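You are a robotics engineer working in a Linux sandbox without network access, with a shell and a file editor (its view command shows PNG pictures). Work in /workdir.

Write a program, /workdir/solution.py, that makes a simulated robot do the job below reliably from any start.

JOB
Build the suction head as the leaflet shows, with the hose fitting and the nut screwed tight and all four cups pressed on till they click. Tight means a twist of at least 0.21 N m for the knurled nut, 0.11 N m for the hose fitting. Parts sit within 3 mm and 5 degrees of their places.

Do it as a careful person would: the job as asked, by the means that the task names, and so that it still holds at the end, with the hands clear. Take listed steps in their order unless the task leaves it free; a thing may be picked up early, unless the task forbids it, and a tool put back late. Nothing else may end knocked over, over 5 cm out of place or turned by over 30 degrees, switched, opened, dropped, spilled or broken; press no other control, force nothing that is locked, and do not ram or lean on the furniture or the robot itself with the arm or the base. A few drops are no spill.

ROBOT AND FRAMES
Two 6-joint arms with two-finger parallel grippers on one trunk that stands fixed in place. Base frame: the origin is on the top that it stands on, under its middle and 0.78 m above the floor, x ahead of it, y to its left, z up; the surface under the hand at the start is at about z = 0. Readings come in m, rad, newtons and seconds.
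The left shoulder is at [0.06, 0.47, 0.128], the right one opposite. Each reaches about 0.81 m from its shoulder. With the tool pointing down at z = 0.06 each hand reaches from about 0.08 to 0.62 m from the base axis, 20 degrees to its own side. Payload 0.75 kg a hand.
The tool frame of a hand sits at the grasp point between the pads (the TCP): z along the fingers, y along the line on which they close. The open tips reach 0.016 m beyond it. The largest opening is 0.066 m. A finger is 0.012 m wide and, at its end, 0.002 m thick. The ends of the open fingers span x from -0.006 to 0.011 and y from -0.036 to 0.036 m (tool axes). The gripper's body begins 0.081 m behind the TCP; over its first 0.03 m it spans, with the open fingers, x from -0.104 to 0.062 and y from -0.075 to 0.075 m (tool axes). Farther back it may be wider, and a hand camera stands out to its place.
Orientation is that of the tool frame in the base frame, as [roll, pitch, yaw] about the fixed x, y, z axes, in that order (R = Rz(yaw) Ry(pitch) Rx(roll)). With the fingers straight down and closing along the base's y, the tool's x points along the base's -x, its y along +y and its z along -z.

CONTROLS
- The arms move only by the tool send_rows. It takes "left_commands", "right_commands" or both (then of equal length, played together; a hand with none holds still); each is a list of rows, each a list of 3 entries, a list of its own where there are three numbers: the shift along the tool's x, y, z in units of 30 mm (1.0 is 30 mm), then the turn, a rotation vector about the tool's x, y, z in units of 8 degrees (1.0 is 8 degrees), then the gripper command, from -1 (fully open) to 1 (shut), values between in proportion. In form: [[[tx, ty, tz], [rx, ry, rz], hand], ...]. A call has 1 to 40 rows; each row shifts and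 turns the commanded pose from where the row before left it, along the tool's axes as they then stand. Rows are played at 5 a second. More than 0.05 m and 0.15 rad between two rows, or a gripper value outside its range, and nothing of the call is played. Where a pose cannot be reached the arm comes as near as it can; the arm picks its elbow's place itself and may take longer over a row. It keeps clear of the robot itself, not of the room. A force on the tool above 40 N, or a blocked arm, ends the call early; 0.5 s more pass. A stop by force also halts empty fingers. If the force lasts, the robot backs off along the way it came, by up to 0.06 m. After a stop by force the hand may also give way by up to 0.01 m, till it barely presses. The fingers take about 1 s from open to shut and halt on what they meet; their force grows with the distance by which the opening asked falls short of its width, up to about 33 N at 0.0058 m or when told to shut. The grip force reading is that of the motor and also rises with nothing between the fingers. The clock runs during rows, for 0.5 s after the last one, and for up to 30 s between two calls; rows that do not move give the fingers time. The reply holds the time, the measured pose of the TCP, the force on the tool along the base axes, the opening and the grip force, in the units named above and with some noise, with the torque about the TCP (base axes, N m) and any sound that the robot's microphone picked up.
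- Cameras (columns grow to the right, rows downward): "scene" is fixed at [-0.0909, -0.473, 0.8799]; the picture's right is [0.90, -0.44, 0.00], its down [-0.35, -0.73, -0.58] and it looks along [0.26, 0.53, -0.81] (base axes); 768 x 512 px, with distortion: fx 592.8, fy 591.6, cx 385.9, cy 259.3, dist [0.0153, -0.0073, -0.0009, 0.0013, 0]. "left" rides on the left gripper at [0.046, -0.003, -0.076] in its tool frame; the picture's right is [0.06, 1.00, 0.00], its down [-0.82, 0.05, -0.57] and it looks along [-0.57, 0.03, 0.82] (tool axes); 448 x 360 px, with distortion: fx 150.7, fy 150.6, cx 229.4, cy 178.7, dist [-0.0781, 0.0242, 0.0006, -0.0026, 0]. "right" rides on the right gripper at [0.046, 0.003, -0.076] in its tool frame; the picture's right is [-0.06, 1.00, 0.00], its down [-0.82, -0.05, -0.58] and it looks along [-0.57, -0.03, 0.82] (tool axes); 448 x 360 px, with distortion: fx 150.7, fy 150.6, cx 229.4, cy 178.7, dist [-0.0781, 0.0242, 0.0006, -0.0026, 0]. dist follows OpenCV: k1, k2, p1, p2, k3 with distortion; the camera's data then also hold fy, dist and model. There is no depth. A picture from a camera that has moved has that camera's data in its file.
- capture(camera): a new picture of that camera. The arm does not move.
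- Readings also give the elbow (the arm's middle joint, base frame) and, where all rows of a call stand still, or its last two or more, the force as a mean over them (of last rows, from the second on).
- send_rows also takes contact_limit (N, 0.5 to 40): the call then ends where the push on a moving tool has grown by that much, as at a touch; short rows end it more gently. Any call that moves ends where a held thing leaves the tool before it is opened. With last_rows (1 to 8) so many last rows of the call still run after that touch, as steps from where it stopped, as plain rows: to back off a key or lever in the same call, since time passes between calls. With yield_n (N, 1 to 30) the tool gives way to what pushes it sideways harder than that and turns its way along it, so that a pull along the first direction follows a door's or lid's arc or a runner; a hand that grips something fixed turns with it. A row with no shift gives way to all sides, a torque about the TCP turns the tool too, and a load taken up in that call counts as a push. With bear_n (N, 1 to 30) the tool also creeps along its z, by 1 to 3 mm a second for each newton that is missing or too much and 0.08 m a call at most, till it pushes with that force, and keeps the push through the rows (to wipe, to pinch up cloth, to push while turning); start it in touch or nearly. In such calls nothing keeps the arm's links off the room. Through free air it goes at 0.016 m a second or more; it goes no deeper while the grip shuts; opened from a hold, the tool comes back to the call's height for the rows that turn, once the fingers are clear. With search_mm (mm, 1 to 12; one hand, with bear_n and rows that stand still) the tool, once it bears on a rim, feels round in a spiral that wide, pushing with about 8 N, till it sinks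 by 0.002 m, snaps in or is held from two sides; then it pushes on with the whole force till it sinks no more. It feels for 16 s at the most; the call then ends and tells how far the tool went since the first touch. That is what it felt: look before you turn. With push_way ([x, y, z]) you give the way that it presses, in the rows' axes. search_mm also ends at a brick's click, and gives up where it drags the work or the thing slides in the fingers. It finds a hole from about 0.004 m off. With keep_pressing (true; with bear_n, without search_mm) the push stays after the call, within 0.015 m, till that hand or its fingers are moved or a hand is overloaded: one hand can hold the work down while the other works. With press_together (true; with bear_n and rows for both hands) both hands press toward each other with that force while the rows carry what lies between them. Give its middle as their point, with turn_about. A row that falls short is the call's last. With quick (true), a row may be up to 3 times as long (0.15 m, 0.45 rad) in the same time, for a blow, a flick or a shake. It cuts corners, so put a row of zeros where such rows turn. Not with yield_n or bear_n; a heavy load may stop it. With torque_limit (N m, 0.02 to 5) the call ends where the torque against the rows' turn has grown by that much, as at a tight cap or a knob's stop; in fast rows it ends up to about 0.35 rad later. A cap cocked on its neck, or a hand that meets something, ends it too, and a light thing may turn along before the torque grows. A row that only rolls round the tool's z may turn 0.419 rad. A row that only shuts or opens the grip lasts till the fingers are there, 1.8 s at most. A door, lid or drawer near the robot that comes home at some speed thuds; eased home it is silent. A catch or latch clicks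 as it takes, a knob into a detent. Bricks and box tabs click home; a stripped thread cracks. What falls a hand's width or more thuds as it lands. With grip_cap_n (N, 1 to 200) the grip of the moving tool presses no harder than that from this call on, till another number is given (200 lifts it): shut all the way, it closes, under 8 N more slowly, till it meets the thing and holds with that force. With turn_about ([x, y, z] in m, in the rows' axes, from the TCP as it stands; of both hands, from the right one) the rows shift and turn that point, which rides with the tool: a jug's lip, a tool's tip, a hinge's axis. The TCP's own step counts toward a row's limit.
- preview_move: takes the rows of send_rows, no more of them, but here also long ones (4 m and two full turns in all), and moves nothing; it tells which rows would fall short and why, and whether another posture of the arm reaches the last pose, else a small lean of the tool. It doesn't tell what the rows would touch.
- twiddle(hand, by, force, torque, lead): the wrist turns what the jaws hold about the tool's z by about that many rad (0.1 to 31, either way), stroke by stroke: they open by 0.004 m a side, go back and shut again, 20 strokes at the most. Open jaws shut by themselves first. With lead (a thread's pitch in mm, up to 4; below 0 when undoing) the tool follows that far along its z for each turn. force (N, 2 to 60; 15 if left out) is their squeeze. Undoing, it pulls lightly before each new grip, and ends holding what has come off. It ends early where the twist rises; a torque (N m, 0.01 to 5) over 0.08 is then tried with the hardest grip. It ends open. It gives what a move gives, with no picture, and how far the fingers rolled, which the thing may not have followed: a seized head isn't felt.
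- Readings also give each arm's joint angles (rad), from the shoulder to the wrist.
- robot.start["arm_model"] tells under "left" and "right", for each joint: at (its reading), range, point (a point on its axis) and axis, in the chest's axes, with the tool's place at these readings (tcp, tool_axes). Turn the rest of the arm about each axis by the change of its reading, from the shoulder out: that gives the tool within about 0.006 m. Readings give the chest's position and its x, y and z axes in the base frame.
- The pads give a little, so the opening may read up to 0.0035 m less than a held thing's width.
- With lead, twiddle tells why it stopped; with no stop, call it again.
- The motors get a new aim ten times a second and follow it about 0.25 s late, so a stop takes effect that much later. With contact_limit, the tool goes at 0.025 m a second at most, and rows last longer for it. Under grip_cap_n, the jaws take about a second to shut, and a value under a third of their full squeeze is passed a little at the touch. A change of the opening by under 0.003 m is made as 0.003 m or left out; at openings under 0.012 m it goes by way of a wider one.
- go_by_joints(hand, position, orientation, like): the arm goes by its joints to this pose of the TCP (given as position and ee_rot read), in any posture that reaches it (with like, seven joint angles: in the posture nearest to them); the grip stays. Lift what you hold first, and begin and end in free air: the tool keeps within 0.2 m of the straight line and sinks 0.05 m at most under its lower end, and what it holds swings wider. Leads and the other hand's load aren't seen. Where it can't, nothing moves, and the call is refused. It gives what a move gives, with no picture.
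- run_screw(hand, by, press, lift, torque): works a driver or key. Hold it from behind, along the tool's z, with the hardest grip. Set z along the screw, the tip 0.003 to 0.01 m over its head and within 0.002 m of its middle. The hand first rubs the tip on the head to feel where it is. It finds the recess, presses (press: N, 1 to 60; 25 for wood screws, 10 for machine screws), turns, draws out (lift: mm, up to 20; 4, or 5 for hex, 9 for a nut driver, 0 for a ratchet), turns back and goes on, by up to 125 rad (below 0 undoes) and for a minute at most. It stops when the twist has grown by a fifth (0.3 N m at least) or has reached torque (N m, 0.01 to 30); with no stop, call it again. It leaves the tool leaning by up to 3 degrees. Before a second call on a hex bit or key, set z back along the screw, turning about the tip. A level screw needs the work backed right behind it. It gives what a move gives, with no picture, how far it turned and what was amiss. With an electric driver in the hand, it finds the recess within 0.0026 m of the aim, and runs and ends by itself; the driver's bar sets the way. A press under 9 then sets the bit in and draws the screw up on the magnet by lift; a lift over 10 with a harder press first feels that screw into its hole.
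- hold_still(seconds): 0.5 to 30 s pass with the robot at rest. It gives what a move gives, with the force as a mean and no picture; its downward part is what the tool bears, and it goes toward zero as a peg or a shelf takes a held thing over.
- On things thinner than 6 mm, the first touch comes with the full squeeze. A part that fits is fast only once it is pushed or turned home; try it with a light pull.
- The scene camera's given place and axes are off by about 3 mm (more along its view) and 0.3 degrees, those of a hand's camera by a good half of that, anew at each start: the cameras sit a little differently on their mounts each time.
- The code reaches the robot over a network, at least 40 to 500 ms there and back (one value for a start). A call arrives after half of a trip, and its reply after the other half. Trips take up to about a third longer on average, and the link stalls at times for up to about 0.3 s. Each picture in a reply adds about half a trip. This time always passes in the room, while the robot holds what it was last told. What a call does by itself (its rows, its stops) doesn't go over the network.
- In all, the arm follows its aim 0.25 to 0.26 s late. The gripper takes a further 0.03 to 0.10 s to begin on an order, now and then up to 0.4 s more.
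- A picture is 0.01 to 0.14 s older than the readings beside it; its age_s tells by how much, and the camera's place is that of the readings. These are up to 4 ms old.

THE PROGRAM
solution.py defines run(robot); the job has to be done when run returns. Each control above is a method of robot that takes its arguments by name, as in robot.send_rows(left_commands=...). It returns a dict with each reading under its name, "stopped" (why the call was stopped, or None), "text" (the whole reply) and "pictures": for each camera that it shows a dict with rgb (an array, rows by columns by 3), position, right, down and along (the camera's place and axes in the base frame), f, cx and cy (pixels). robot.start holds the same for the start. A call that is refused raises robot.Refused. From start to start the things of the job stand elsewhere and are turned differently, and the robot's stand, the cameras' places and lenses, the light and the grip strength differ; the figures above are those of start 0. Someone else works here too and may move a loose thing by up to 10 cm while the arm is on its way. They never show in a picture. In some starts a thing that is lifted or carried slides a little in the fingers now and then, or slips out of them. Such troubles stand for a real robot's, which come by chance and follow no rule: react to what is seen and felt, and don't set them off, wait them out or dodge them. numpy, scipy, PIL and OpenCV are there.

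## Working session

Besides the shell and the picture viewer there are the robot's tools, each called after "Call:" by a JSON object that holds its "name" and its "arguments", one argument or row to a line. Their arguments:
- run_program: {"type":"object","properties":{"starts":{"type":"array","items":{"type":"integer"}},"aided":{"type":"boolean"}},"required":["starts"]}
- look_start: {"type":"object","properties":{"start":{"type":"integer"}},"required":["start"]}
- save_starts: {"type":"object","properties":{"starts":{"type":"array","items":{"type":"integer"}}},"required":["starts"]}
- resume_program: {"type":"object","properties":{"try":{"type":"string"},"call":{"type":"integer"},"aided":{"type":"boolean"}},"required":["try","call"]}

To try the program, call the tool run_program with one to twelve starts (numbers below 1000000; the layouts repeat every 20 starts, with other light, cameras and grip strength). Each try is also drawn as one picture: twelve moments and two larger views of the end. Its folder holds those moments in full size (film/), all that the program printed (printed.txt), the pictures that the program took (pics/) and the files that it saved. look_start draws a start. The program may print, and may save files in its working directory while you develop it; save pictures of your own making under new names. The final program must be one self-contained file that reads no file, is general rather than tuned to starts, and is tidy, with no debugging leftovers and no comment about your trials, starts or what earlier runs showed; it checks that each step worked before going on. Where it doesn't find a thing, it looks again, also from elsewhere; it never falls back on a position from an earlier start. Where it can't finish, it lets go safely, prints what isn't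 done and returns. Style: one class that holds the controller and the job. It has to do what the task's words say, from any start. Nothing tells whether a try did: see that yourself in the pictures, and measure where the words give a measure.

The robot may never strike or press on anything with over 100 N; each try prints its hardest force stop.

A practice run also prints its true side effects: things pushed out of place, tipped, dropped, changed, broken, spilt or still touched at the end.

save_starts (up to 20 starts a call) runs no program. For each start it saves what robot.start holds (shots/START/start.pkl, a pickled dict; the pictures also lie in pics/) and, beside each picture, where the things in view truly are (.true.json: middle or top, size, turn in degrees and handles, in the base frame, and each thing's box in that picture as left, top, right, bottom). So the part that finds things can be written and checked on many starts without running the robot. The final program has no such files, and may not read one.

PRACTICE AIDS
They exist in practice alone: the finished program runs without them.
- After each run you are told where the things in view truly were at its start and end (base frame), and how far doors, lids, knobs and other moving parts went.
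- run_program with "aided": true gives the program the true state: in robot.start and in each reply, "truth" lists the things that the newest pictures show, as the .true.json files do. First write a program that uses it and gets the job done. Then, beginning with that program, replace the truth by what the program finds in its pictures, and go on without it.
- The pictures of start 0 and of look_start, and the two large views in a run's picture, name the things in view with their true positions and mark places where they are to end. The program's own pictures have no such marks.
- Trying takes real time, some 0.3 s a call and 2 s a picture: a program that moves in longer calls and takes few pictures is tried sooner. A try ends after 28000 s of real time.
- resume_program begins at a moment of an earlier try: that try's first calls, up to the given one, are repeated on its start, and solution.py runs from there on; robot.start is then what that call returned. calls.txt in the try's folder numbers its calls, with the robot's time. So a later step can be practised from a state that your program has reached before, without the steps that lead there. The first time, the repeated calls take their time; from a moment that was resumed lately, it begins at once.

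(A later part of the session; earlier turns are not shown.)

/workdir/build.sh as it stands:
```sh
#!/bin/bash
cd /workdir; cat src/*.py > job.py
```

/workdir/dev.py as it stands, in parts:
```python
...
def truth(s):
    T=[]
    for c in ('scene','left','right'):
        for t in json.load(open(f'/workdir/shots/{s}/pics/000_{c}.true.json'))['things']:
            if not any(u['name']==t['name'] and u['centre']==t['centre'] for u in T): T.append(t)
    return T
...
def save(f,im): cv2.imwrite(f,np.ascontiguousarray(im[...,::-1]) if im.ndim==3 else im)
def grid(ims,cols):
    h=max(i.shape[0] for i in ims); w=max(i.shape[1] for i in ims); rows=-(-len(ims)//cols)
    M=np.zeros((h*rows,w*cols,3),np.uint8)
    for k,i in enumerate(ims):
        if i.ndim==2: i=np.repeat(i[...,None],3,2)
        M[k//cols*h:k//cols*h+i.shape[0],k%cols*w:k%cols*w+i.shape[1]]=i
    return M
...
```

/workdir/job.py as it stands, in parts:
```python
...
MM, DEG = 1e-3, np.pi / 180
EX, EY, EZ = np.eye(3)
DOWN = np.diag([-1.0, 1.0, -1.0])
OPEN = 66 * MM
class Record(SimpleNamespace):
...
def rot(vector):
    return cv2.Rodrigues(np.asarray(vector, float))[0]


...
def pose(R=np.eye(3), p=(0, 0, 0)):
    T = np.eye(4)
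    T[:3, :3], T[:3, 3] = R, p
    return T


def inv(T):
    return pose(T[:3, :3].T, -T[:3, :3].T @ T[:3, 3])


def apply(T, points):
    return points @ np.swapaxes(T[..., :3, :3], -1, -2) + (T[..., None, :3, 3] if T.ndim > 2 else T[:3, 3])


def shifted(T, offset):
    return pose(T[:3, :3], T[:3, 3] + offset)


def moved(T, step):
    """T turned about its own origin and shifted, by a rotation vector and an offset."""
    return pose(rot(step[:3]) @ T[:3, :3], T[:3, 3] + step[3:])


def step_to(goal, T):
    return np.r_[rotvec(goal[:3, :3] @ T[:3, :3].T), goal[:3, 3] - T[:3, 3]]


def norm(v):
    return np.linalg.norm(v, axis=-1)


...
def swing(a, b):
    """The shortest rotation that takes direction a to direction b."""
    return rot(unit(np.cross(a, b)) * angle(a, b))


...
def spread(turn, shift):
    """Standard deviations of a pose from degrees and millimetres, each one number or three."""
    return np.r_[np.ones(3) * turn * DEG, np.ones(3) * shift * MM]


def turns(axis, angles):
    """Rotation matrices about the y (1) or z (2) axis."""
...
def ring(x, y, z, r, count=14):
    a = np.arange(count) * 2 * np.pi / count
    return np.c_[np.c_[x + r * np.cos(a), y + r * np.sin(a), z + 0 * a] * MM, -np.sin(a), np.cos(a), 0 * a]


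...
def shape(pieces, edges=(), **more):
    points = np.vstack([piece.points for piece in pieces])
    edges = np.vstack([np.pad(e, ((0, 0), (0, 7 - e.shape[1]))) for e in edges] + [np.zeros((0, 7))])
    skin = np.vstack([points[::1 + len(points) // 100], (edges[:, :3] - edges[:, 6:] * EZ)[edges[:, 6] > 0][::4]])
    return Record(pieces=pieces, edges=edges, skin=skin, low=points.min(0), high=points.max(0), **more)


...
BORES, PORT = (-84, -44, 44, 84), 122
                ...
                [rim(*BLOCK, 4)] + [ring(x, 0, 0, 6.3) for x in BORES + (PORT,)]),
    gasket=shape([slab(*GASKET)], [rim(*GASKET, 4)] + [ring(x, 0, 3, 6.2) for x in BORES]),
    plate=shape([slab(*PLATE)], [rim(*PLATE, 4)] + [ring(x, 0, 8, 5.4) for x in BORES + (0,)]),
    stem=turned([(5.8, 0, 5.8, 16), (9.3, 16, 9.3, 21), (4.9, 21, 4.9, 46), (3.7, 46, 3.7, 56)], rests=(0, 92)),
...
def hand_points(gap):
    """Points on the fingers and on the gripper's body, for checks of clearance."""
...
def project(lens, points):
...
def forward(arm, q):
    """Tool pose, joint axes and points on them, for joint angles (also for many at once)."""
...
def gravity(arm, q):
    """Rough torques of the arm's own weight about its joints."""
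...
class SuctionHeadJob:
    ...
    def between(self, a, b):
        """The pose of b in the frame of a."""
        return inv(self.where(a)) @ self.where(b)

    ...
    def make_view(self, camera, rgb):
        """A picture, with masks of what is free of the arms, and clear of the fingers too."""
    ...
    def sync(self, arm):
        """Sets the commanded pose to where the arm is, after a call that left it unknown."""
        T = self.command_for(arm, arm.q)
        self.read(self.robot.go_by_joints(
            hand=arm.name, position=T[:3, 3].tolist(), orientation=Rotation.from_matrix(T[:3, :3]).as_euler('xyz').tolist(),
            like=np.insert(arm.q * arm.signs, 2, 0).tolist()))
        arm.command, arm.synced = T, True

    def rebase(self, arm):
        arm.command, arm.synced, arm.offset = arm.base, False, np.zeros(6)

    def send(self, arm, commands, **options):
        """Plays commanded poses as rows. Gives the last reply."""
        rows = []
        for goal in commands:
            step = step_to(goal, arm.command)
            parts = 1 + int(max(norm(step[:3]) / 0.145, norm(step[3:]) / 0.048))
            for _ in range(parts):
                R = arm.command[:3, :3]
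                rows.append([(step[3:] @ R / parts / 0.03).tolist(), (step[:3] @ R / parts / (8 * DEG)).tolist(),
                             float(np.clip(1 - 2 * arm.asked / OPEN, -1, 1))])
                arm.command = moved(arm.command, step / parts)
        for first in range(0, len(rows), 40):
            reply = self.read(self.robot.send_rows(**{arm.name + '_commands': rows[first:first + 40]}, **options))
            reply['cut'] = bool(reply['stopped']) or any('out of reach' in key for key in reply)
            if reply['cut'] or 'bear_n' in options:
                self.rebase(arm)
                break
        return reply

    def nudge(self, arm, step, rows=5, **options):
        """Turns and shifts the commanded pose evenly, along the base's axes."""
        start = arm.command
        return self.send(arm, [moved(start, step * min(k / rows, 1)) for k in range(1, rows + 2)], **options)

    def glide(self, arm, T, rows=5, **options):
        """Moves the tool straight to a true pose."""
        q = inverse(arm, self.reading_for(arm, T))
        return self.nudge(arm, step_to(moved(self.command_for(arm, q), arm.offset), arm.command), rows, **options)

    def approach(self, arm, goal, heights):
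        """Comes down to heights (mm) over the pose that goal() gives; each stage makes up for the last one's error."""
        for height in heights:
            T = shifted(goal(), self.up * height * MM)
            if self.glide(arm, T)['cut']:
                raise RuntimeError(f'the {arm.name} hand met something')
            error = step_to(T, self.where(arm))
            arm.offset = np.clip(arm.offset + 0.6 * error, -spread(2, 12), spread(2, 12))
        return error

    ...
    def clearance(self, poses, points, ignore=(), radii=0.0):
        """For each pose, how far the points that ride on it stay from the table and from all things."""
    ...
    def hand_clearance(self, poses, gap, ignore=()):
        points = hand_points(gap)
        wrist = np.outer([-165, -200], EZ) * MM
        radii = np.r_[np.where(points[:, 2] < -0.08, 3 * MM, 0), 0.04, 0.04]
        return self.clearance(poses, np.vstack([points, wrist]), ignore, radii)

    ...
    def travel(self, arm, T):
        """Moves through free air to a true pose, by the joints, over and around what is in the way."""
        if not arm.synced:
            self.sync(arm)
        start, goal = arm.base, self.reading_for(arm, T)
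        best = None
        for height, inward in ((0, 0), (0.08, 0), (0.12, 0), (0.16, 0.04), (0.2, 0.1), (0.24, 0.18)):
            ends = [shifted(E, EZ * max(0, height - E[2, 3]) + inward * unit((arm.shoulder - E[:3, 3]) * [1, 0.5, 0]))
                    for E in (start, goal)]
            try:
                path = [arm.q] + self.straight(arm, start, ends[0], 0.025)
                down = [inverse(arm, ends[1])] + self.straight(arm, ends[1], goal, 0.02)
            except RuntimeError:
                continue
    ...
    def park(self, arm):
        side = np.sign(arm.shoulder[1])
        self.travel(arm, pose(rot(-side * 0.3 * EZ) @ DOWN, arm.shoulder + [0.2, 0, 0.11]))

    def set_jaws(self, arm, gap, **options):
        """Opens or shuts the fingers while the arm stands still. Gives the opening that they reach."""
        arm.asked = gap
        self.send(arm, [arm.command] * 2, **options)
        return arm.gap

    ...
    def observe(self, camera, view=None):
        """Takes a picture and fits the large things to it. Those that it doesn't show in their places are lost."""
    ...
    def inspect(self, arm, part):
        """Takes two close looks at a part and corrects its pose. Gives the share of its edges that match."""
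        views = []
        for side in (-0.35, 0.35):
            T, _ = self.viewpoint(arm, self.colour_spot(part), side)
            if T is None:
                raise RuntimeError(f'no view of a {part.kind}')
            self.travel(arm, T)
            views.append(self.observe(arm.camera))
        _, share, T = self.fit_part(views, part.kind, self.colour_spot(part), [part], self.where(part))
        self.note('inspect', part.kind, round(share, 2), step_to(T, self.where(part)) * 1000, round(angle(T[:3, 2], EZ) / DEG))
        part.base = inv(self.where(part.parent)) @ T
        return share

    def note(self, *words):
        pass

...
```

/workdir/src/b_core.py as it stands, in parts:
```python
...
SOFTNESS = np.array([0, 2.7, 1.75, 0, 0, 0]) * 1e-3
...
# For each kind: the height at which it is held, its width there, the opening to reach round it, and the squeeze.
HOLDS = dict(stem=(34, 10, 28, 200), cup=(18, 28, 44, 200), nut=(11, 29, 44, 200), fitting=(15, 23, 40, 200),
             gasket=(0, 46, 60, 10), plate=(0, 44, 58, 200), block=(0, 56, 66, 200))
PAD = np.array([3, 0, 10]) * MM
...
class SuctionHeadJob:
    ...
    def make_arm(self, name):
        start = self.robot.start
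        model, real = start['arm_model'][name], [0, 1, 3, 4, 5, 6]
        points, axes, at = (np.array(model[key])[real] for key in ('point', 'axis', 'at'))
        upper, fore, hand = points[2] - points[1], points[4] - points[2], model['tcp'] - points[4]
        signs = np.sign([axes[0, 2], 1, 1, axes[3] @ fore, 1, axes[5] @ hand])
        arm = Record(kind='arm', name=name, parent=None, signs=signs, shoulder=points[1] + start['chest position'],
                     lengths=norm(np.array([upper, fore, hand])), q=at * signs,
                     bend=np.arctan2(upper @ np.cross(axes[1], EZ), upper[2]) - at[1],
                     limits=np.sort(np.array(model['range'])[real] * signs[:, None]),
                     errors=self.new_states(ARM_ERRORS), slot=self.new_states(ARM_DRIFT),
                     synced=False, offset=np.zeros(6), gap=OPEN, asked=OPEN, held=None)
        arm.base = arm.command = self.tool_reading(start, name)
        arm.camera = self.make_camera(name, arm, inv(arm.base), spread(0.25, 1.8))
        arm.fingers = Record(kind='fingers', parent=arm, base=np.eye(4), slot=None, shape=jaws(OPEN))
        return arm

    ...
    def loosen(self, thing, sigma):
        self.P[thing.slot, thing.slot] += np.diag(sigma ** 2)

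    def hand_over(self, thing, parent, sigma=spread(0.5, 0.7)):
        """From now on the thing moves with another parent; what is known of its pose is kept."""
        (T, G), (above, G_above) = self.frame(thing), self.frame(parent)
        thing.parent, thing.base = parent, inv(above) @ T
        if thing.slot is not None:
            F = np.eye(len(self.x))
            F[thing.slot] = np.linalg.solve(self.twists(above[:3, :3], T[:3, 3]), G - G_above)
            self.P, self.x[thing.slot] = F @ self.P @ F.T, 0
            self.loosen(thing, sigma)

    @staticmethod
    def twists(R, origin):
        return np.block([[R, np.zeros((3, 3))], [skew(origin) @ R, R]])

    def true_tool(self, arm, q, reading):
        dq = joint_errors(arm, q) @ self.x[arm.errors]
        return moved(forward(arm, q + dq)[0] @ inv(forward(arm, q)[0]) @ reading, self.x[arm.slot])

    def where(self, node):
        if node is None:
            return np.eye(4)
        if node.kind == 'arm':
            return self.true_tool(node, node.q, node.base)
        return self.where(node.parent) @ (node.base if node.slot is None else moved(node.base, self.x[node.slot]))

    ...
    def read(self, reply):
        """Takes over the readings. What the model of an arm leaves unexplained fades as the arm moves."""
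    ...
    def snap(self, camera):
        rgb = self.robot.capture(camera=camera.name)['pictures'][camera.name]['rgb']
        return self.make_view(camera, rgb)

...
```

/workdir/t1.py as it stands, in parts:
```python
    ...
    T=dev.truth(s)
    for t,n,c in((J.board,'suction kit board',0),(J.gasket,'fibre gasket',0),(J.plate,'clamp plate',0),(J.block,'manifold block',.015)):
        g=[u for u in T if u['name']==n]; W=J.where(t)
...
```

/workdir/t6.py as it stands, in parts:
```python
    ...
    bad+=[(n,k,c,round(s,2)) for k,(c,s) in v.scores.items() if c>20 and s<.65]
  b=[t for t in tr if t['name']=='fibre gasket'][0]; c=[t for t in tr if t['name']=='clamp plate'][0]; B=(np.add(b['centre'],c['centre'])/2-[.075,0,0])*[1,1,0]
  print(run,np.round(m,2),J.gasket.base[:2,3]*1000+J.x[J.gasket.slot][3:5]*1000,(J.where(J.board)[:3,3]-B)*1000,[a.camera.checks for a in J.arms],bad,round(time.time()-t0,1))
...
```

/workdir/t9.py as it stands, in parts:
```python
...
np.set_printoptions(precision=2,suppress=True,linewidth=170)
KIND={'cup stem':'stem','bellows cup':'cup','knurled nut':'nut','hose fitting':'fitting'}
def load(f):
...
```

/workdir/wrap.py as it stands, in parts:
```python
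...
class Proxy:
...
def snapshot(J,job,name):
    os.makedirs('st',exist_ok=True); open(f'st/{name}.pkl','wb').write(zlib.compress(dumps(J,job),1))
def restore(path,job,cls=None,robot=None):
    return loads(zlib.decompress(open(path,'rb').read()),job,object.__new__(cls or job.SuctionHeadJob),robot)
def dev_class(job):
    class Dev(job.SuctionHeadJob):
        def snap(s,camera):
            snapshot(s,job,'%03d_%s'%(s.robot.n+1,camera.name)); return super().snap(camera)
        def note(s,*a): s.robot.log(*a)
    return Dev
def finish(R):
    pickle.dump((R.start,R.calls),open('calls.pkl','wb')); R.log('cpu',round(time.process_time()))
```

```bash
cd /workdir && cut -c1-170 runs/023_start3/log.txt
```

```text
[0 0s] start pos [122.5   0.1  18.7] q6 -1.237 F [1.7, 2.1, 1.3] T -0.090 gap 0.0234 32.9 axis [-0.  -0.1]
[3 179s] up pos [125.4  -1.9  30.4] q6 -1.230 F [-0.1, 0.1, -7.0] T -0.019 gap 0.0335 0.1 axis [-0.9 -1.3]
[6 185s] down pos [120.1   0.7  29. ] q6 -1.226 F [4.3, 6.9, 2.5] T -0.002 gap 0.0335 0.1 axis [0.3 0.9]
[7 186s] open pos [120.2   0.6  28.9] q6 -1.226 F [2.7, 5.6, 1.2] T 0.008 gap 0.0335 0.0 axis [0.3 0.9]
[8 187s] back pos [120.7   0.4  28.6] q6 -1.746 F [3.1, 7.0, 2.0] T 0.039 gap 0.0335 0.1 axis [0.4 0.7]
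[9 189s] shut pos [122.    0.5  28. ] q6 -1.750 F [1.2, 3.3, 3.1] T -0.023 gap 0.0205 32.9 axis [0.2 0.5]
[10 193s] turned 3.94 pos [121.8  -1.   27.2] q6 2.194 F [-0.1, 0.4, 0.1] T 0.038 gap 0.0205 33.0 axis [0.6 0.3]
[11 195s] open pos [122.   -0.5  27.2] q6 2.198 F [-1.0, 0.6, -1.1] T -0.021 gap 0.0346 0.0 axis [0.6 0.4]
[12 198s] back pos [121.9  -0.4  27.3] q6 -1.978 F [0.0, -2.7, -1.1] T 0.055 gap 0.0346 0.1 axis [0.4 0.5]
[13 199s] shut pos [122.2  -0.5  27.3] q6 -1.990 F [0.0, 0.7, 0.7] T 0.009 gap 0.0205 33.3 axis [0.4 0.4]
[14 202s]    send_rows stopped: stopped in row 14 (right hand): the torque grew by the amount asked; the commanded pose is now the measured one {'stopped in row 14 (right
[14 202s] turned 3.72 pos [120.8  -3.6  26.7] q6 1.733 F [-1.1, -1.7, 1.0] T 0.236 gap 0.0205 32.7 axis [0.6 0.3]
[15 204s] step pos [120.8  -3.5  26.7] q6 1.729 F [-0.4, 3.1, 1.2] T 0.087 gap 0.0205 33.3 axis [0.5 0.4]
[16 204s] step pos [120.8  -3.5  26.7] q6 1.730 F [0.4, 2.8, 2.3] T -0.125 gap 0.0205 32.6 axis [0.5 0.4]
[17 205s] step pos [120.7  -3.5  26.7] q6 1.732 F [1.4, 3.8, 2.4] T -0.253 gap 0.0205 33.0 axis [0.6 0.5]
[18 206s] step pos [120.8  -3.5  26.7] q6 1.751 F [1.3, 3.7, 1.2] T -0.222 gap 0.0205 32.3 axis [0.6 0.4]
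[19 207s] step pos [120.8  -3.4  26.7] q6 1.760 F [0.3, 3.7, 1.4] T -0.279 gap 0.0205 33.1 axis [0.6 0.4]
[20 208s] step pos [120.9  -3.3  26.7] q6 1.776 F [1.0, 3.1, 2.6] T -0.337 gap 0.0205 32.7 axis [0.6 0.4]
[21 209s] step pos [121.   -3.1  26.7] q6 1.795 F [0.2, 0.5, 2.0] T -0.406 gap 0.0205 32.8 axis [0.7 0.4]
[22 210s] step pos [121.   -3.1  26.7] q6 1.807 F [1.4, -0.2, 2.4] T -0.466 gap 0.0209 32.6 axis [0.6 0.3]
[23 211s] step pos [121.2  -2.8  26.7] q6 1.828 F [0.7, 0.4, 3.0] T -0.476 gap 0.0209 33.3 axis [0.8 0.3]
[24 212s] step pos [121.1  -2.9  26.8] q6 1.848 F [1.5, 1.1, 0.3] T -0.482 gap 0.0209 33.3 axis [0.8 0.3]
[25 212s] step pos [121.1  -3.2  26.8] q6 1.868 F [-3.1, -5.5, 0.2] T -0.508 gap 0.0209 33.3 axis [0.8 0.3]
[26 213s] step pos [121.1  -3.2  26.9] q6 1.892 F [1.1, 1.6, 0.0] T -0.402 gap 0.0209 32.7 axis [0.9 0.3]
[27 214s] step pos [121.1  -3.5  26.9] q6 1.915 F [0.4, 3.0, 1.7] T -0.412 gap 0.0212 33.1 axis [0.8 0.2]
[28 215s] step pos [120.9  -3.7  26.9] q6 1.940 F [1.0, 2.2, 0.5] T -0.363 gap 0.0212 32.9 axis [0.9 0.2]
[29 216s] step pos [120.9  -3.8  26.9] q6 1.952 F [-3.8, -4.2, -1.4] T -0.478 gap 0.0212 33.0 axis [0.8 0.2]
[30 217s] step pos [120.7  -4.3  26.7] q6 1.981 F [1.1, 3.9, 1.1] T -0.402 gap 0.0212 33.0 axis [0.8 0.2]
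[31 218s] step pos [120.6  -4.4  26.8] q6 2.002 F [-0.1, -0.4, -0.3] T -0.413 gap 0.0216 32.4 axis [0.8 0.2]
[32 219s] step pos [120.5  -4.6  26.8] q6 2.019 F [-2.9, -1.5, 0.5] T -0.441 gap 0.0216 33.4 axis [0.7 0.3]
[33 220s] step pos [120.3  -4.7  26.7] q6 2.040 F [0.8, 3.7, 1.7] T -0.394 gap 0.0216 33.0 axis [0.7 0.3]
[34 221s] step pos [120.2  -4.8  26.8] q6 2.059 F [-1.7, -1.5, -0.6] T -0.430 gap 0.0216 32.9 axis [0.7 0.3]
[35 221s] step pos [119.9  -4.9  26.9] q6 2.081 F [-0.8, 2.4, -0.2] T -0.394 gap 0.0216 32.7 axis [0.6 0.4]
[36 222s] step pos [119.7  -5.   26.9] q6 2.098 F [-0.7, -0.1, 0.0] T -0.402 gap 0.0216 32.7 axis [0.7 0.4]
[37 222s] cpu 1
```

```bash
cd /workdir
cat > lay.py <<'E'
from dev import *
ims=[]
for s in range(20):
    T=truth(s); im=np.full((300,400,3),255,np.uint8)
    P=lambda x,y:(int(200-y*480),int(290-x*560*480/560))
    cv2.circle(im,P(0,0),28,(90,90,90),1)
    for t in sorted(T,key=lambda t:'board' not in t['name']):
        n=t['name']; c=t['centre']; yaw=np.radians(t.get('turn',t.get('yaw',0)) or 0)
        sz={'suction kit board':(.66,.26,(200,180,150)),'manifold block':(.246,.056,(120,120,120)),'fibre gasket':(.204,.046,(220,60,40)),'clamp plate':(.204,.044,(40,80,220))}.get(n)
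        if sz:
            e=np.array([np.cos(yaw),np.sin(yaw)]); f=np.array([-e[1],e[0]])
            pts=np.array([P(*(np.array(c[:2])+a*e*sz[0]/2+b*f*sz[1]/2)) for a,b in((1,1),(1,-1),(-1,-1),(-1,1))])
            cv2.fillConvexPoly(im,pts,sz[2])
            if 'board' in n: cv2.rectangle(im,P(c[0]-.084,c[1]+.125),P(c[0]-.056,c[1]+.291),(150,150,150),-1)
            if 'block' in n: cv2.circle(im,P(*(np.array(c[:2])+e*.107)),3,(0,0,0),-1); cv2.putText(im,'%d z%d'%(s,c[2]*1000),(5,20),0,.6,(0,0,0),2)
        col={'cup stem':((200,160,0),9),'bellows cup':((0,160,150),15),'knurled nut':((0,0,0),15),'hose fitting':((255,100,0),13)}.get(n)
        if col: cv2.circle(im,P(*c[:2]),int(col[1]*.48),col[0],-1 if not(n=='cup stem' and c[2]<.025) else 2)
    for sy in(1,-1): cv2.circle(im,P(.06,.47*sy),int(.55*480),(0,200,0),1)
    ims.append(im[50:])
    cv2.putText(ims[-1],str(s),(5,20),0,.6,(0,0,0),2)
save('v/lay.png',grid(ims,4))
print(truth(5)[0])
for s in range(20): print(s,[(t['centre'],t.get('turn',t.get('yaw'))) for t in truth(s) if 'block' in t['name']],[t['centre'] for t in truth(s) if 'board' in t['name']])
E
python3 lay.py
```

```text
{'name': 'manifold block', 'centre': [0.217, -0.044, 0.035], 'size': [0.246, 0.056, 0.061], 'yaw': 19.0, 'tilt': 1, 'foot_top_z': [0.002, 0.068], 'box': [333, 230, 403, 392]}
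0 [([0.228, -0.022, 0.037], -90.0)] [[0.288, 0.023, 0.012]]
1 [([0.281, -0.002, 0.037], -116.0)] [[0.342, -0.018, 0.012]]
2 [([0.232, -0.013, 0.037], -90.0)] [[0.292, 0.032, 0.012]]
3 [([0.232, -0.013, 0.037], -90.0)] [[0.292, 0.032, 0.012]]
4 [([0.232, -0.063, 0.037], -90.0)] [[0.292, -0.018, 0.012]]
5 [([0.217, -0.044, 0.035], 19.0)] [[0.335, -0.082, 0.012]]
6 [([0.232, -0.063, 0.037], -90.0)] [[0.292, -0.018, 0.012]]
7 [([0.169, 0.014, 0.035], 117.0)] [[0.292, -0.018, 0.012]]
8 [([0.158, -0.194, 0.035], -87.0)] [[0.292, -0.068, 0.012]]
9 [([0.212, -0.016, 0.035], 162.0)] [[0.342, -0.018, 0.012]]
10 [([0.232, -0.063, 0.037], -90.0)] [[0.292, -0.018, 0.012]]
11 [([0.232, -0.013, 0.037], -90.0)] [[0.292, 0.032, 0.012]]
12 [([0.236, -0.173, 0.035], -13.0)] []
13 [([0.157, -0.031, 0.035], -104.0)] [[0.292, -0.018, 0.012]]
14 [([0.192, -0.04, 0.035], -170.0)] [[0.282, -0.064, 0.012]]
15 [([0.251, -0.071, 0.037], 88.0)] [[0.342, -0.018, 0.012]]
16 [([0.282, -0.113, 0.037], -90.0)] [[0.342, -0.068, 0.012]]
17 [([0.232, -0.063, 0.037], -90.0)] [[0.292, -0.018, 0.012]]
18 [([0.193, -0.082, 0.035], -26.0)] [[0.292, -0.068, 0.012]]
19 [([0.209, -0.13, 0.037], -70.0)] [[0.292, -0.068, 0.012]]
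```

View /workdir/v/lay.png

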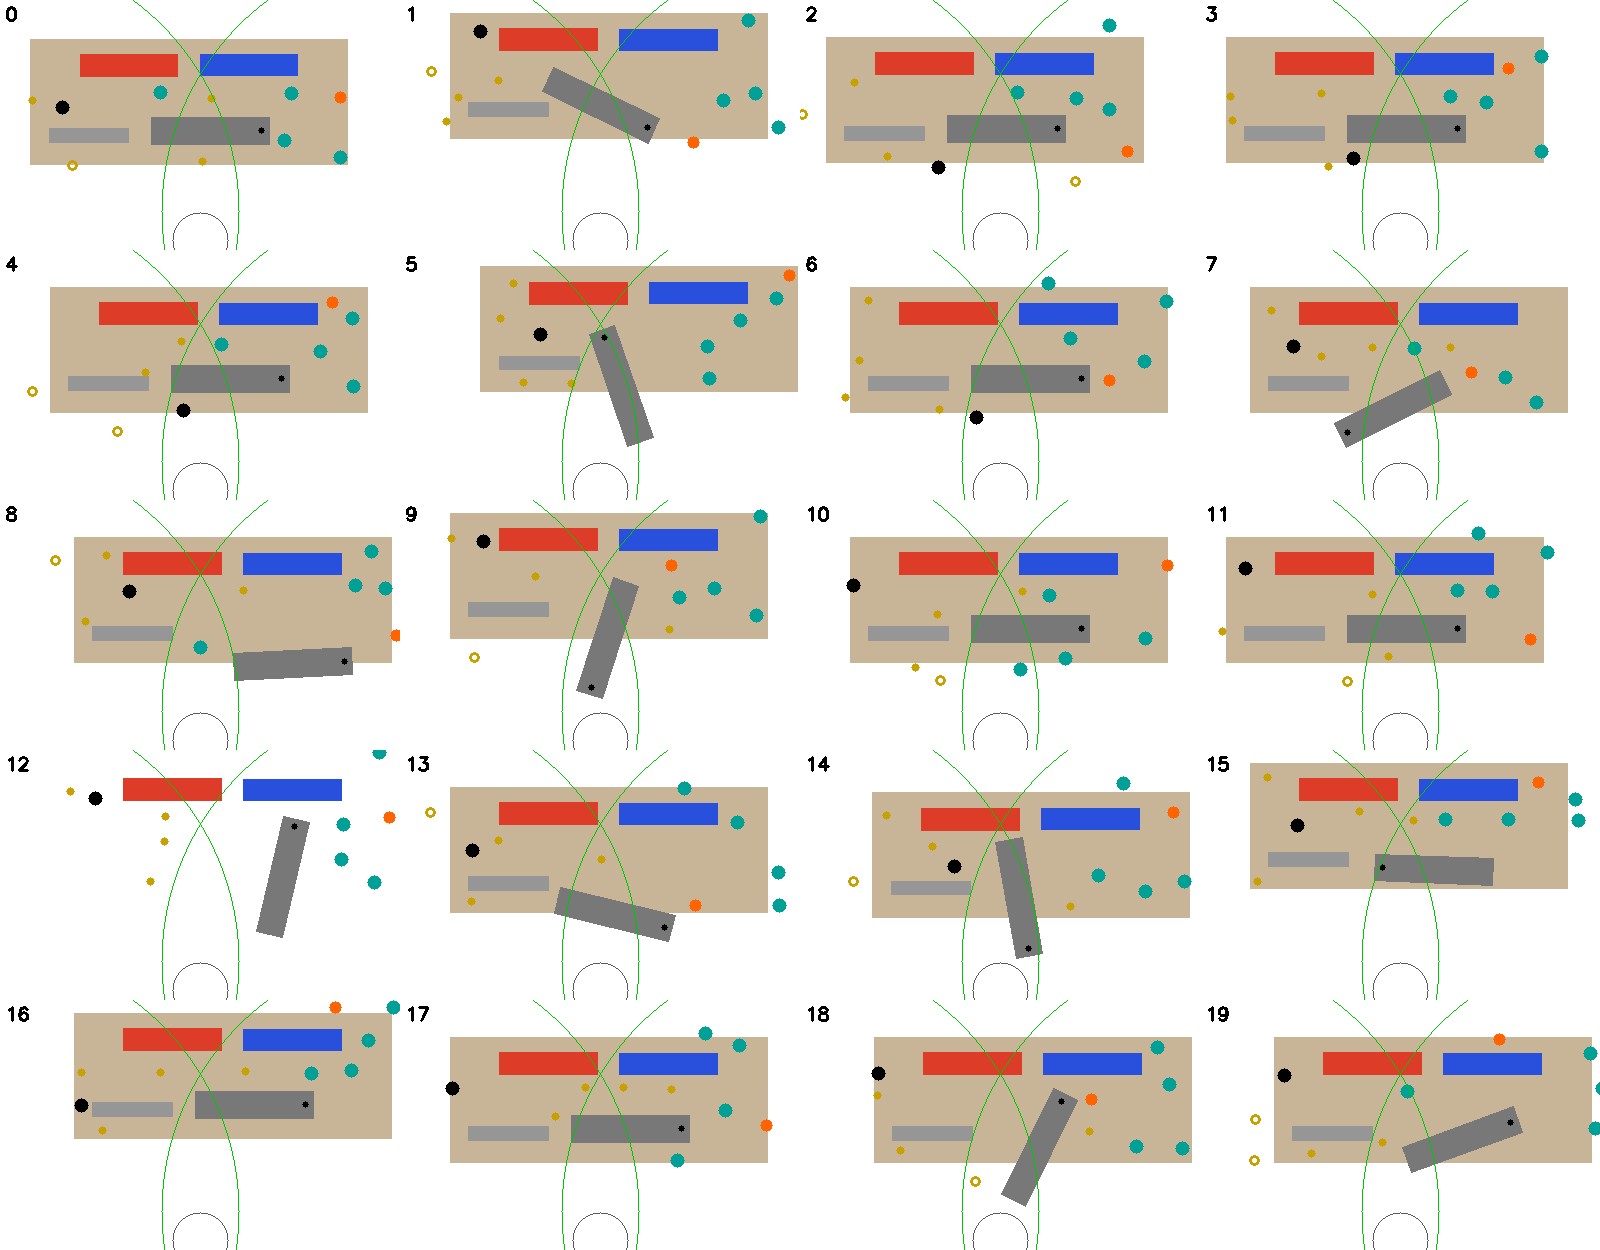

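```bash
cd /workdir && cat t9.py | head -20; cat > c2.py <<'E'
import sys,glob; sys.path.insert(0,'/workdir')
import job,wrap
from job import *
from dev import *
run='runs/015_start3'; ims={'gasket':[],'plate':[],'block':[]}
pics={int(os.path.basename(f)[:3]):f for f in glob.glob(run+'/pics/*.png')}
st=sorted(glob.glob(run+'/st/0*.pkl')); fs=[f for f in sorted(glob.glob(run+'/pics/*.png')) if not os.path.basename(f).startswith('000_')]
print(len(st),len(fs))
for s,f in list(zip(st,fs))[:12]:
    J=wrap.restore(s,job); name=s.split('_')[-1][:-4]
    if name=='scene': continue
    cam=[a.camera for a in J.arms if a.name==name][0]
    rgb=cv2.imread(f)[...,::-1].copy(); v=J.observe(cam,J.make_view(cam,rgb))
    for t,z in((J.gasket,3),(J.plate,8),(J.block,0)):
        u,w=np.meshgrid(np.arange(-115,145,.333),np.arange(-32,32,.333)); P=np.stack([u,w,0*u+z],-1)*MM
        loc=apply(J.between(cam,t),P); im=cv2.remap(rgb,project(cam.lens,loc).astype(np.float32),None,cv2.INTER_CUBIC)
        ims[t.kind].append((norm(loc[96,345])/(v.scores.get(t.kind,(0,0))[0]+1),im))
save('v/c2.png',grid([im for k in ims for _,im in sorted(ims[k],key=lambda a:a[0])[:2]],2))
E
python3 c2.py
```

```text
from job import *
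import job,dev,time,sys,glob,pickle,wrap
np.set_printoptions(precision=2,suppress=True,linewidth=170)
KIND={'cup stem':'stem','bellows cup':'cup','knurled nut':'nut','hose fitting':'fitting'}
def load(f):
    d,V,parts,B=pickle.load(open(f,'rb')); J=wrap.loads(d,job,object.__new__(SuctionHeadJob))
    for v in V: v.image=v.image.astype(np.float32)/255
    for t in parts: t['kind']=KIND[t['name']]
    for t in parts+[v.look for v in V if v.look]: t['p']=apply(J.where(J.board),np.array(t['centre'])-B)
    return J,V,parts
if __name__=='__main__':
  for f in sorted(glob.glob('v/ds_*.pkl')):
    J,V,parts=load(f); out=[]; t0=time.time()
    for kind in ('stem','cup','nut','fitting'):
        known=[t for t in J.things if t.kind in('backdrop','trunk','foot')]+dict(nut=J.slabs[1:],fitting=[J.gasket],cup=[],stem=[])[kind]
        S=J.spots(V[:11],kind,known); P=[t['p'] for t in parts if t['kind']==kind]
        out.append(' '.join('%.2f%s'%(m,'*' if min(norm((p-q)[:2]) for q in P)<.02 else '') for p,m in S[:len(P)+2]))
    print(f[-6:-4],' | '.join(out),round(time.time()-t0,1))
41 51
```

View /workdir/v/c2.png

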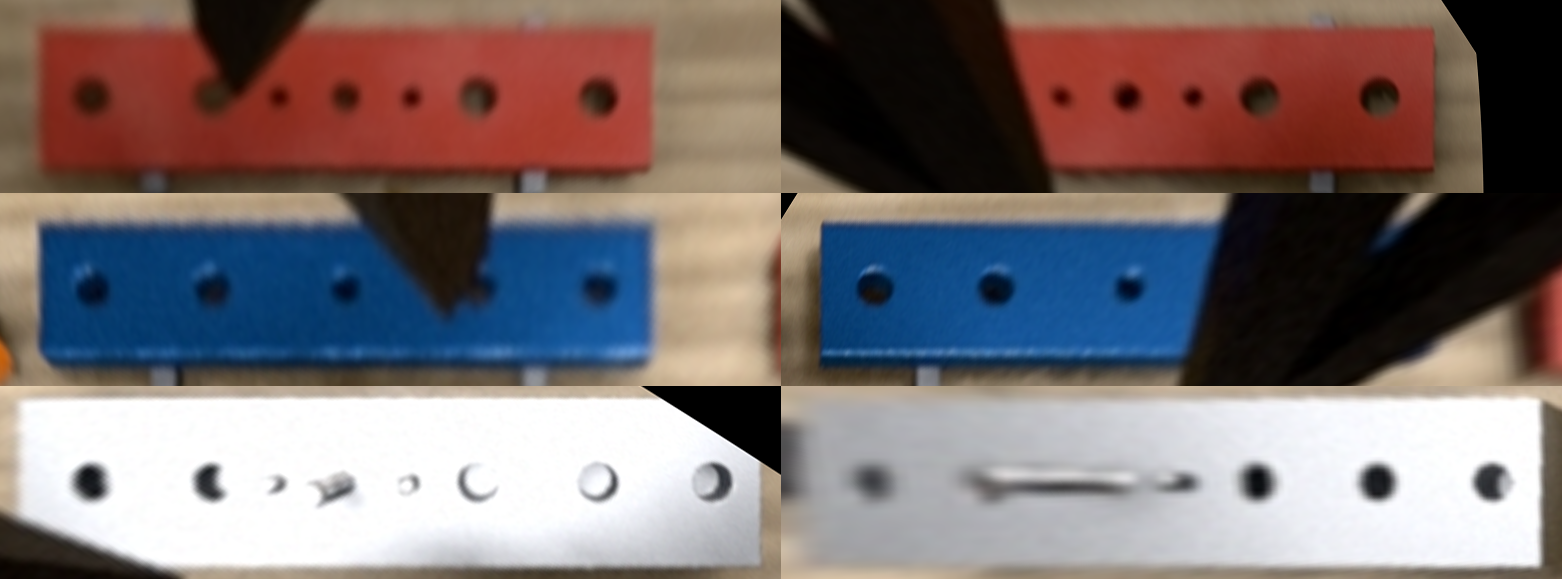

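```bash
cd /workdir && python3 - <<'E'
import re
def sub(f,a,b,n=1):
    s=open(f).read(); assert s.count(a)>=1,(f,a); open(f,'w').write(s.replace(a,b) if n==0 else s.replace(a,b,n))
sub('src/a_head.py',"[ring(x, 0, 3, 6.2) for x in BORES]),","[ring(x, 0, 3, 6.2) for x in BORES] + [ring(0, 0, 3, 4.6)]),")
sub('src/a_head.py',"[ring(x, 0, 8, 5.4) for x in BORES + (0,)]),","[ring(x, 0, 8, 5.4) for x in BORES] + [ring(0, 0, 8, 4.7)]),")
sub('src/b_core.py',"fitting=(15, 23, 40, 200),\n             gasket=(0, 46, 60, 10), plate=(0, 44, 58, 200), block=(0, 56, 66, 200))",
 "fitting=(19, 23, 40, 200),\n             gasket=(-0.5, 46, 60, 12), plate=(-1, 44, 58, 200), block=(-22, 56, 66, 200))")
sub('src/b_core.py',"nut=(11, 29, 44, 200)","nut=(13, 29, 44, 200)")
sub('src/b_core.py',"synced=False, offset=np.zeros(6),","synced=False, parked=False, offset=np.zeros(6),")
sub('src/d_move.py',"""            parts = 1 + int(max(norm(step[:3]) / 0.145, norm(step[3:]) / 0.048))
""","""            rolls = norm(np.cross(step[:3], arm.command[:3, 2])) < 1e-8
            parts = 1 + int(max(norm(step[:3]) / (0.415 if rolls else 0.145), norm(step[3:]) / 0.048))
""")
sub('src/d_move.py',"(step[:3] @ R / parts / (8 * DEG)).tolist(),","(step[:3] @ R / parts / (8 * DEG)).round(7).tolist(),")
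sub('src/d_move.py',"arm.command, arm.synced, arm.offset = arm.base, False, np.zeros(6)","arm.command, arm.synced = arm.base, False")
sub('src/d_move.py',"""        if not arm.synced:
            self.sync(arm)
        start, goal""","""        if not arm.synced:
            self.sync(arm)
        arm.parked = False
        start, goal""")
sub('src/d_move.py',"""        side = np.sign(arm.shoulder[1])
        self.travel(arm, pose(rot(-side * 0.3 * EZ) @ DOWN, arm.shoulder + [0.2, 0, 0.11]))
""","""        if not arm.parked:
            self.travel(arm, pose(rot(-np.sign(arm.shoulder[1]) * 0.3 * EZ) @ DOWN, arm.shoulder + [0.2, 0, 0.11]))
            arm.parked = True

    def make_way(self, arm):
        self.park(self.arms[arm is self.arms[0]])
""")
sub('src/d_move.py',"""    @staticmethod
    def command_for(arm, q):
        \"\"\"The pose to command for the soft arm to come to rest at joint angles.\"\"\"
        return forward(arm, q - SOFTNESS * gravity(arm, q))[0]
""","""    def command_for(self, arm, q, push=0.0):
        \"\"\"The pose to command for the soft arm to come to rest at joint angles, pushing down with a force.\"\"\"
        T, axes, points = forward(arm, q)
        torque = gravity(arm, q) + push * np.cross(axes, T[:3, 3] - points) @ self.up
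        return forward(arm, q - SOFTNESS * torque)[0]
""")
sub('src/d_move.py',"""    def approach(self,""","""    def push(self, arm, force, rows=5):
        \"\"\"Pushes down with about that force on what the tool touches.\"\"\"
        return self.nudge(arm, step_to(moved(self.command_for(arm, arm.q, force), arm.offset), arm.command), rows)

    def roll(self, arm, turn, pace, sink=0.0, **options):
        \"\"\"Turns the tool about its own axis, by pace radians a row, while it advances along that axis.\"\"\"
        shares = np.linspace(0, 1, 2 + int(abs(turn) / pace))[1:]
        return self.send(arm, [arm.command @ pose(rot(EZ * turn * k), EZ * sink * k) for k in shares], **options)

    def approach(self,""")
sub('src/e_look.py',"""        views = []
        for side in (-0.35, 0.35):""","""        views = []
        self.make_way(arm)
        for side in (-0.35, 0.35):""")
E
cat > src/f_plan.py <<'E'

    # ------------------------------------------------------------ planning grasps

    @staticmethod
    def grips(thing, tilts):
        """Tool poses in a thing's frame, by tilt against its axis and by turn about it."""
        flat = thing.slot is not None
        tilt, spin = np.meshgrid(tilts, np.arange(0, 360, 180 if flat else 10) * DEG, indexing='ij')
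        poses = np.tile(np.eye(4), tilt.shape + (1, 1))
        R = poses[..., :3, :3] = turns(2, spin) @ DOWN @ turns(1, -tilt)
        poses[..., :3, 3] = HOLDS[thing.kind][0] * MM * EZ - R @ (PAD if len(tilts) > 1 else PAD * EZ)
        if flat:
            poses[..., 0, 3] += (thing.shape.low[0] + thing.shape.high[0]) / 2
            poses[..., 2, 3] = HOLDS[thing.kind][0] * MM - (R[..., 2, :] @ hand_points(0).T).min(-1)
        return poses

    def rate(self, arm, poses, gap, ignore, rise=0.04):
        """The merit of tool poses for taking or leaving a thing; below -5 where they can't be used."""
        flat = poses.reshape(-1, 4, 4)
        above = flat + rise * pose(0 * DOWN, EZ) * [[1], [1], [1], [0]]
        q, comfort = self.comfort(arm, flat)
        comfort = np.minimum(comfort, self.comfort(arm, above)[1])
        merit = np.full(len(flat), -9.0)
        good = np.flatnonzero((comfort > 0.06) & (flat[:, 2, 2] < -0.4))
        if len(good):
            good = good[self.hand_clearance(flat[good], gap, ignore) > 0.3 * MM]
        if len(good):
            room = np.min([self.hand_clearance(flat[good] + (above - flat)[good] * k, gap, ignore) for k in (0.15, 0.6)], 0)
            merit[good] = (np.minimum(room, 0.008) / 0.008 + 2 * np.minimum(comfort[good], 0.3) - 9 * (room < 1.5 * MM)
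                           - 0.8 * (1 + flat[good, 2, 2]) - 0.04 * abs(q[good, 5]) - 0.05 * abs(q[good, 3]))
        return merit.reshape(poses.shape[:-2])

    def plan(self, thing, goals, tilts, arms=None):
        """The best way to take a thing and to set it at one of the goals with the same grip."""
        grips, gap = self.grips(thing, tilts), HOLDS[thing.kind][2] * MM
        best = Record(merit=-4)
        for arm in arms or self.arms:
            take = self.rate(arm, self.where(thing) @ grips, gap, [thing])
            if thing.kind == 'fitting':
                take -= 0.3 * (np.arange(36) % 6 != 3)
            rows = np.flatnonzero(take.max(1) > -5)
            for goal in goals if len(rows) else ():
                leave = self.rate(arm, shifted(goal, 2 * MM * EZ * (thing in self.slabs)) @ grips[rows], gap, [thing])
                merit = take[rows].max(1) + leave.max(1) - (2 if thing in self.slabs else 0.5) * abs(tilts[rows])
                k = merit.argmax()
                if merit[k] > best.merit:
                    grip = grips[rows[k], take[rows[k]].argmax()]
                    best = Record(merit=merit[k], arm=arm, grip=grip, tilt=tilts[rows[k]],
                                  goal=goal @ grips[rows[k], leave[k].argmax()] @ inv(grip))
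        return best if best.merit > -4 else None

    def free_spots(self, part):
        """Upright poses on the board with room round them, the nearest to the part first."""
        xs, ys = np.meshgrid(np.arange(-0.105, 0.11, 0.03), np.arange(-0.3, 0.31, 0.03))
        poses = np.array([self.where(self.board) @ pose(p=[x, y, self.board_top]) for x, y in zip(xs.ravel(), ys.ravel())])
        room = self.clearance(poses, np.vstack([ring(0, 0, z, 35, 10)[:, :3] for z in (7, 18)] + [[0, 0, 7 * MM]]), [part])
        poses = poses[room > 5 * MM]
        chosen = []
        for T in poses[np.argsort(norm(poses[:, :3, 3] - self.where(part)[:3, 3]))]:
            if all(norm(T[:3, 3] - other[:3, 3]) > 0.05 for other in chosen):
                chosen.append(T)
        return chosen

    # ------------------------------------------------------------ taking and leaving

    def take(self, arm, thing, grip):
        _, width, opening, squeeze = HOLDS[thing.kind]
        self.make_way(arm)
        arm.asked = opening * MM
        self.travel(arm, shifted(self.where(thing) @ grip, EZ * 0.04))
        self.observe(arm.camera)
        error = self.approach(arm, lambda: self.where(thing) @ grip, (22, 10, 3, 0))
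        self.observe(arm.camera)
        self.set_jaws(arm, 0, grip_cap_n=squeeze)
        self.note('take', thing.kind, 'error', error * 1000, 'gap', arm.gap)
        if abs(arm.gap / MM + 1 - width) > 5:
            raise RuntimeError(f'the {thing.kind} is not in the fingers')
        self.hand_over(thing, arm)
        arm.held = thing
        T = thing.base
        centre = apply(T, HOLDS[thing.kind][0] * MM * EZ)
        turn = swing(T[:3, 2], T[:3, 2] * [1, 0, 1]) if thing.slot is None else swing(T[:3, 1], T[:3, 1] * EY)
        thing.base = pose(turn, centre * [1, 0, 1]) @ shifted(T, -centre)
        self.rise(arm, 0.04)

    def rise(self, arm, height):
        self.nudge(arm, np.r_[0, 0, 0, self.up * (height + 8 * MM)], 4)

    def release(self, arm, parent):
        thing = arm.held
        self.hand_over(thing, parent)
        arm.held = None
        self.set_jaws(arm, min(arm.gap + 12 * MM, OPEN))
        self.rise(arm, 0.04)
E
./build.sh; cat > solution.py <<'E'
import sys; sys.path.insert(0,'/workdir')
import job,wrap,pickle
from job import *
def run(robot):
    R=wrap.Proxy(robot); J=wrap.restore('/workdir/runs/018_start3/st/inport.pkl',job,wrap.dev_class(job),R); J.read(robot.start)
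    for a in J.arms: J.rebase(a); a.parked=False
    a=J.arms[1]; a.asked=0; J.release(a,J.block); J.fitting.base=pose(p=np.array([PORT,0,-7.5])*MM); J.loosen(J.block,spread([0,0,2],[4,4,0])); J.observe(a.camera)
    def show(tag,a,ref=None):
        r=R.last; T=J.between(ref or J.block,a.held or a); R.log(tag,'pos',T[:3,3]*1000,'tilt',T[:2,2]/DEG,'F',r[a.name+'_force'],'gap',a.gap,r[a.name+'_finger_force'])
    def put(p,at,entry,tilts,deep=(-2,-4)):
        pl=J.plan(p,[J.where(J.block)@pose(p=np.array(at)*MM)],tilts); a=pl.arm; R.log('plan',p.kind,a.name,pl.merit,pl.tilt/DEG)
        J.take(a,p,pl.grip); v=J.observe(a.camera); R.log(v.scores)
        G=inv(J.where(J.block))@pl.goal; tool=lambda:J.where(J.block)@G@inv(J.between(a,p))
        J.travel(a,shifted(tool(),EZ*(entry+25)*MM)); v=J.observe(a.camera); R.log(v.scores); R.log(J.approach(a,tool,(entry+14,entry+7))*1000); v=J.observe(a.camera); R.log(v.scores)
        R.log(J.approach(a,tool,(entry+4,entry+1.5))*1000); show('entry',a)
        return a,tool
    try:
        for a,x in zip(J.arms,(-64,64)):
            J.make_way(a); a.asked=0.02
            T=J.where(J.block)@pose(DOWN,[x*MM,0,.0163]); J.travel(a,shifted(T,EZ*.04)); J.observe(a.camera); J.approach(a,lambda:T,(22,12,6)); J.observe(a.camera)
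            for h in(3,1,-1,-3,-6): J.glide(a,shifted(T,EZ*h*MM)); show('touch %d'%h,a)
            J.snap(a.camera); J.rise(a,.04)
        a,tool=put(J.gasket,(0,0,0),29,np.arange(-20,21,5)*DEG)
        J.approach(a,tool,(20,12,8.5)); J.observe(a.camera)
        for h in(5,2,0,-2,-4): J.glide(a,shifted(tool(),EZ*h*MM)); show(h,a)
        J.observe(a.camera); J.release(a,J.block); J.loosen(J.gasket,spread(1,2)); v=J.observe(a.camera); R.log(v.scores,J.between(J.block,J.gasket)[:3]*1000)
        for p,x in zip([p for p in J.parts if p.kind=='stem'],BORES[::-1]):
            J.inspect(J.arms[0],p)
            a,tool=put(p,(x,0,-12),15,np.arange(-40,41,5)*DEG)
            for h in(11,5,0,-3): J.glide(a,shifted(tool(),EZ*h*MM)); show(h,a)
            J.observe(a.camera); J.release(a,J.block); p.base=pose(p=np.array([x,0,-12])*MM); J.observe(a.camera)
        J.park(a); wrap.snapshot(J,job,'stems'); R.log('STEMS')
        a,tool=put(J.plate,(0,0,9),35,np.arange(-20,21,5)*DEG)
        for h in(32,28,24,20,15,10,5,0,-3): J.glide(a,shifted(tool(),EZ*h*MM)); show(h,a)
        J.observe(a.camera); J.release(a,J.block); J.loosen(J.plate,spread(1,2)); v=J.observe(a.camera); R.log(v.scores,J.between(J.block,J.plate)[:3]*1000)
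        J.park(a); wrap.snapshot(J,job,'plate'); R.log('PLATE')
    finally: wrap.finish(R)
E
tail -2 runs/023_start3/calls.txt; sed -n 124,128p runs/023_start3/calls.txt
```

```text
142 222.3 s send_rows
143 222.5 s capture
124 206.2 s send_rows
125 207.1 s send_rows
126 207.9 s send_rows
127 208.8 s send_rows
128 209.7 s send_rows
```

Call:
{"name": "resume_program", "arguments": {
  "try": "runs/023_start3",
  "call": 126
}}

```text
start 3: the program ran to its end; ended at 544 s after 212 calls; force stops 0; side effects: none; picture: runs/024_start3/film.png
truly, at the start (base frame, m): manifold block middle [0.232, -0.013, 0.037], turned -90.0 degrees; fibre gasket middle [0.367, 0.157, 0.016], turned -90.0 degrees; clamp plate middle [0.367, -0.093, 0.018], turned -90.0 degrees; cup stem middle [0.305, 0.164, 0.034], turned -84.0 degrees; cup stem middle [0.153, 0.15, 0.028], turned 13.0 degrees; cup stem middle [0.299, 0.354, 0.034], turned 119.0 degrees; cup stem middle [0.249, 0.349, 0.034], turned -97.0 degrees; bellows cup middle [0.185, -0.294, 0.019], turned 39.0 degrees; bellows cup middle [0.383, -0.295, 0.019], turned 39.0 degrees; bellows cup middle [0.286, -0.181, 0.019], turned -112.0 degrees; bellows cup middle [0.3, -0.105, 0.019], turned -33.0 degrees; knurled nut middle [0.169, 0.096, 0.016], turned 79.0 degrees; hose fitting middle [0.358, -0.227, 0.017], turned 145.0 degrees; suction kit board middle [0.292, 0.032, 0.012], turned -90.0 degrees; suction head leaflet middle [0.525, 0.225, 0.133], turned -90.0 degrees; letter m middle [0.511, -0.038, 0.03], turned -98.0 degrees
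truly, at the end (base frame, m): manifold block middle [0.232, -0.014, 0.037], turned -90.0 degrees; fibre gasket middle [0.233, 0.001, 0.039], turned -91.0 degrees; clamp plate middle [0.233, 0.002, 0.05], turned -91.0 degrees; cup stem middle [0.233, 0.086, 0.053], turned -101.0 degrees; cup stem middle [0.232, -0.083, 0.053], turned 18.0 degrees; cup stem middle [0.232, -0.043, 0.053], turned 74.0 degrees; cup stem middle [0.233, 0.045, 0.053], turned -133.0 degrees; bellows cup middle [0.186, -0.294, 0.019], turned 39.0 degrees; bellows cup middle [0.383, -0.295, 0.019], turned 39.0 degrees; bellows cup middle [0.286, -0.181, 0.019], turned -112.0 degrees; bellows cup middle [0.3, -0.105, 0.019], turned -33.0 degrees; knurled nut middle [0.169, 0.096, 0.016], turned 79.0 degrees; hose fitting middle [0.231, -0.121, 0.047], turned 117.0 degrees; suction head leaflet middle [0.525, 0.225, 0.133], turned -90.0 degrees; letter w middle [0.609, -0.384, 0.072], turned -101.0 degrees; letter a middle [0.59, -0.314, 0.072], turned -11.0 degrees
```

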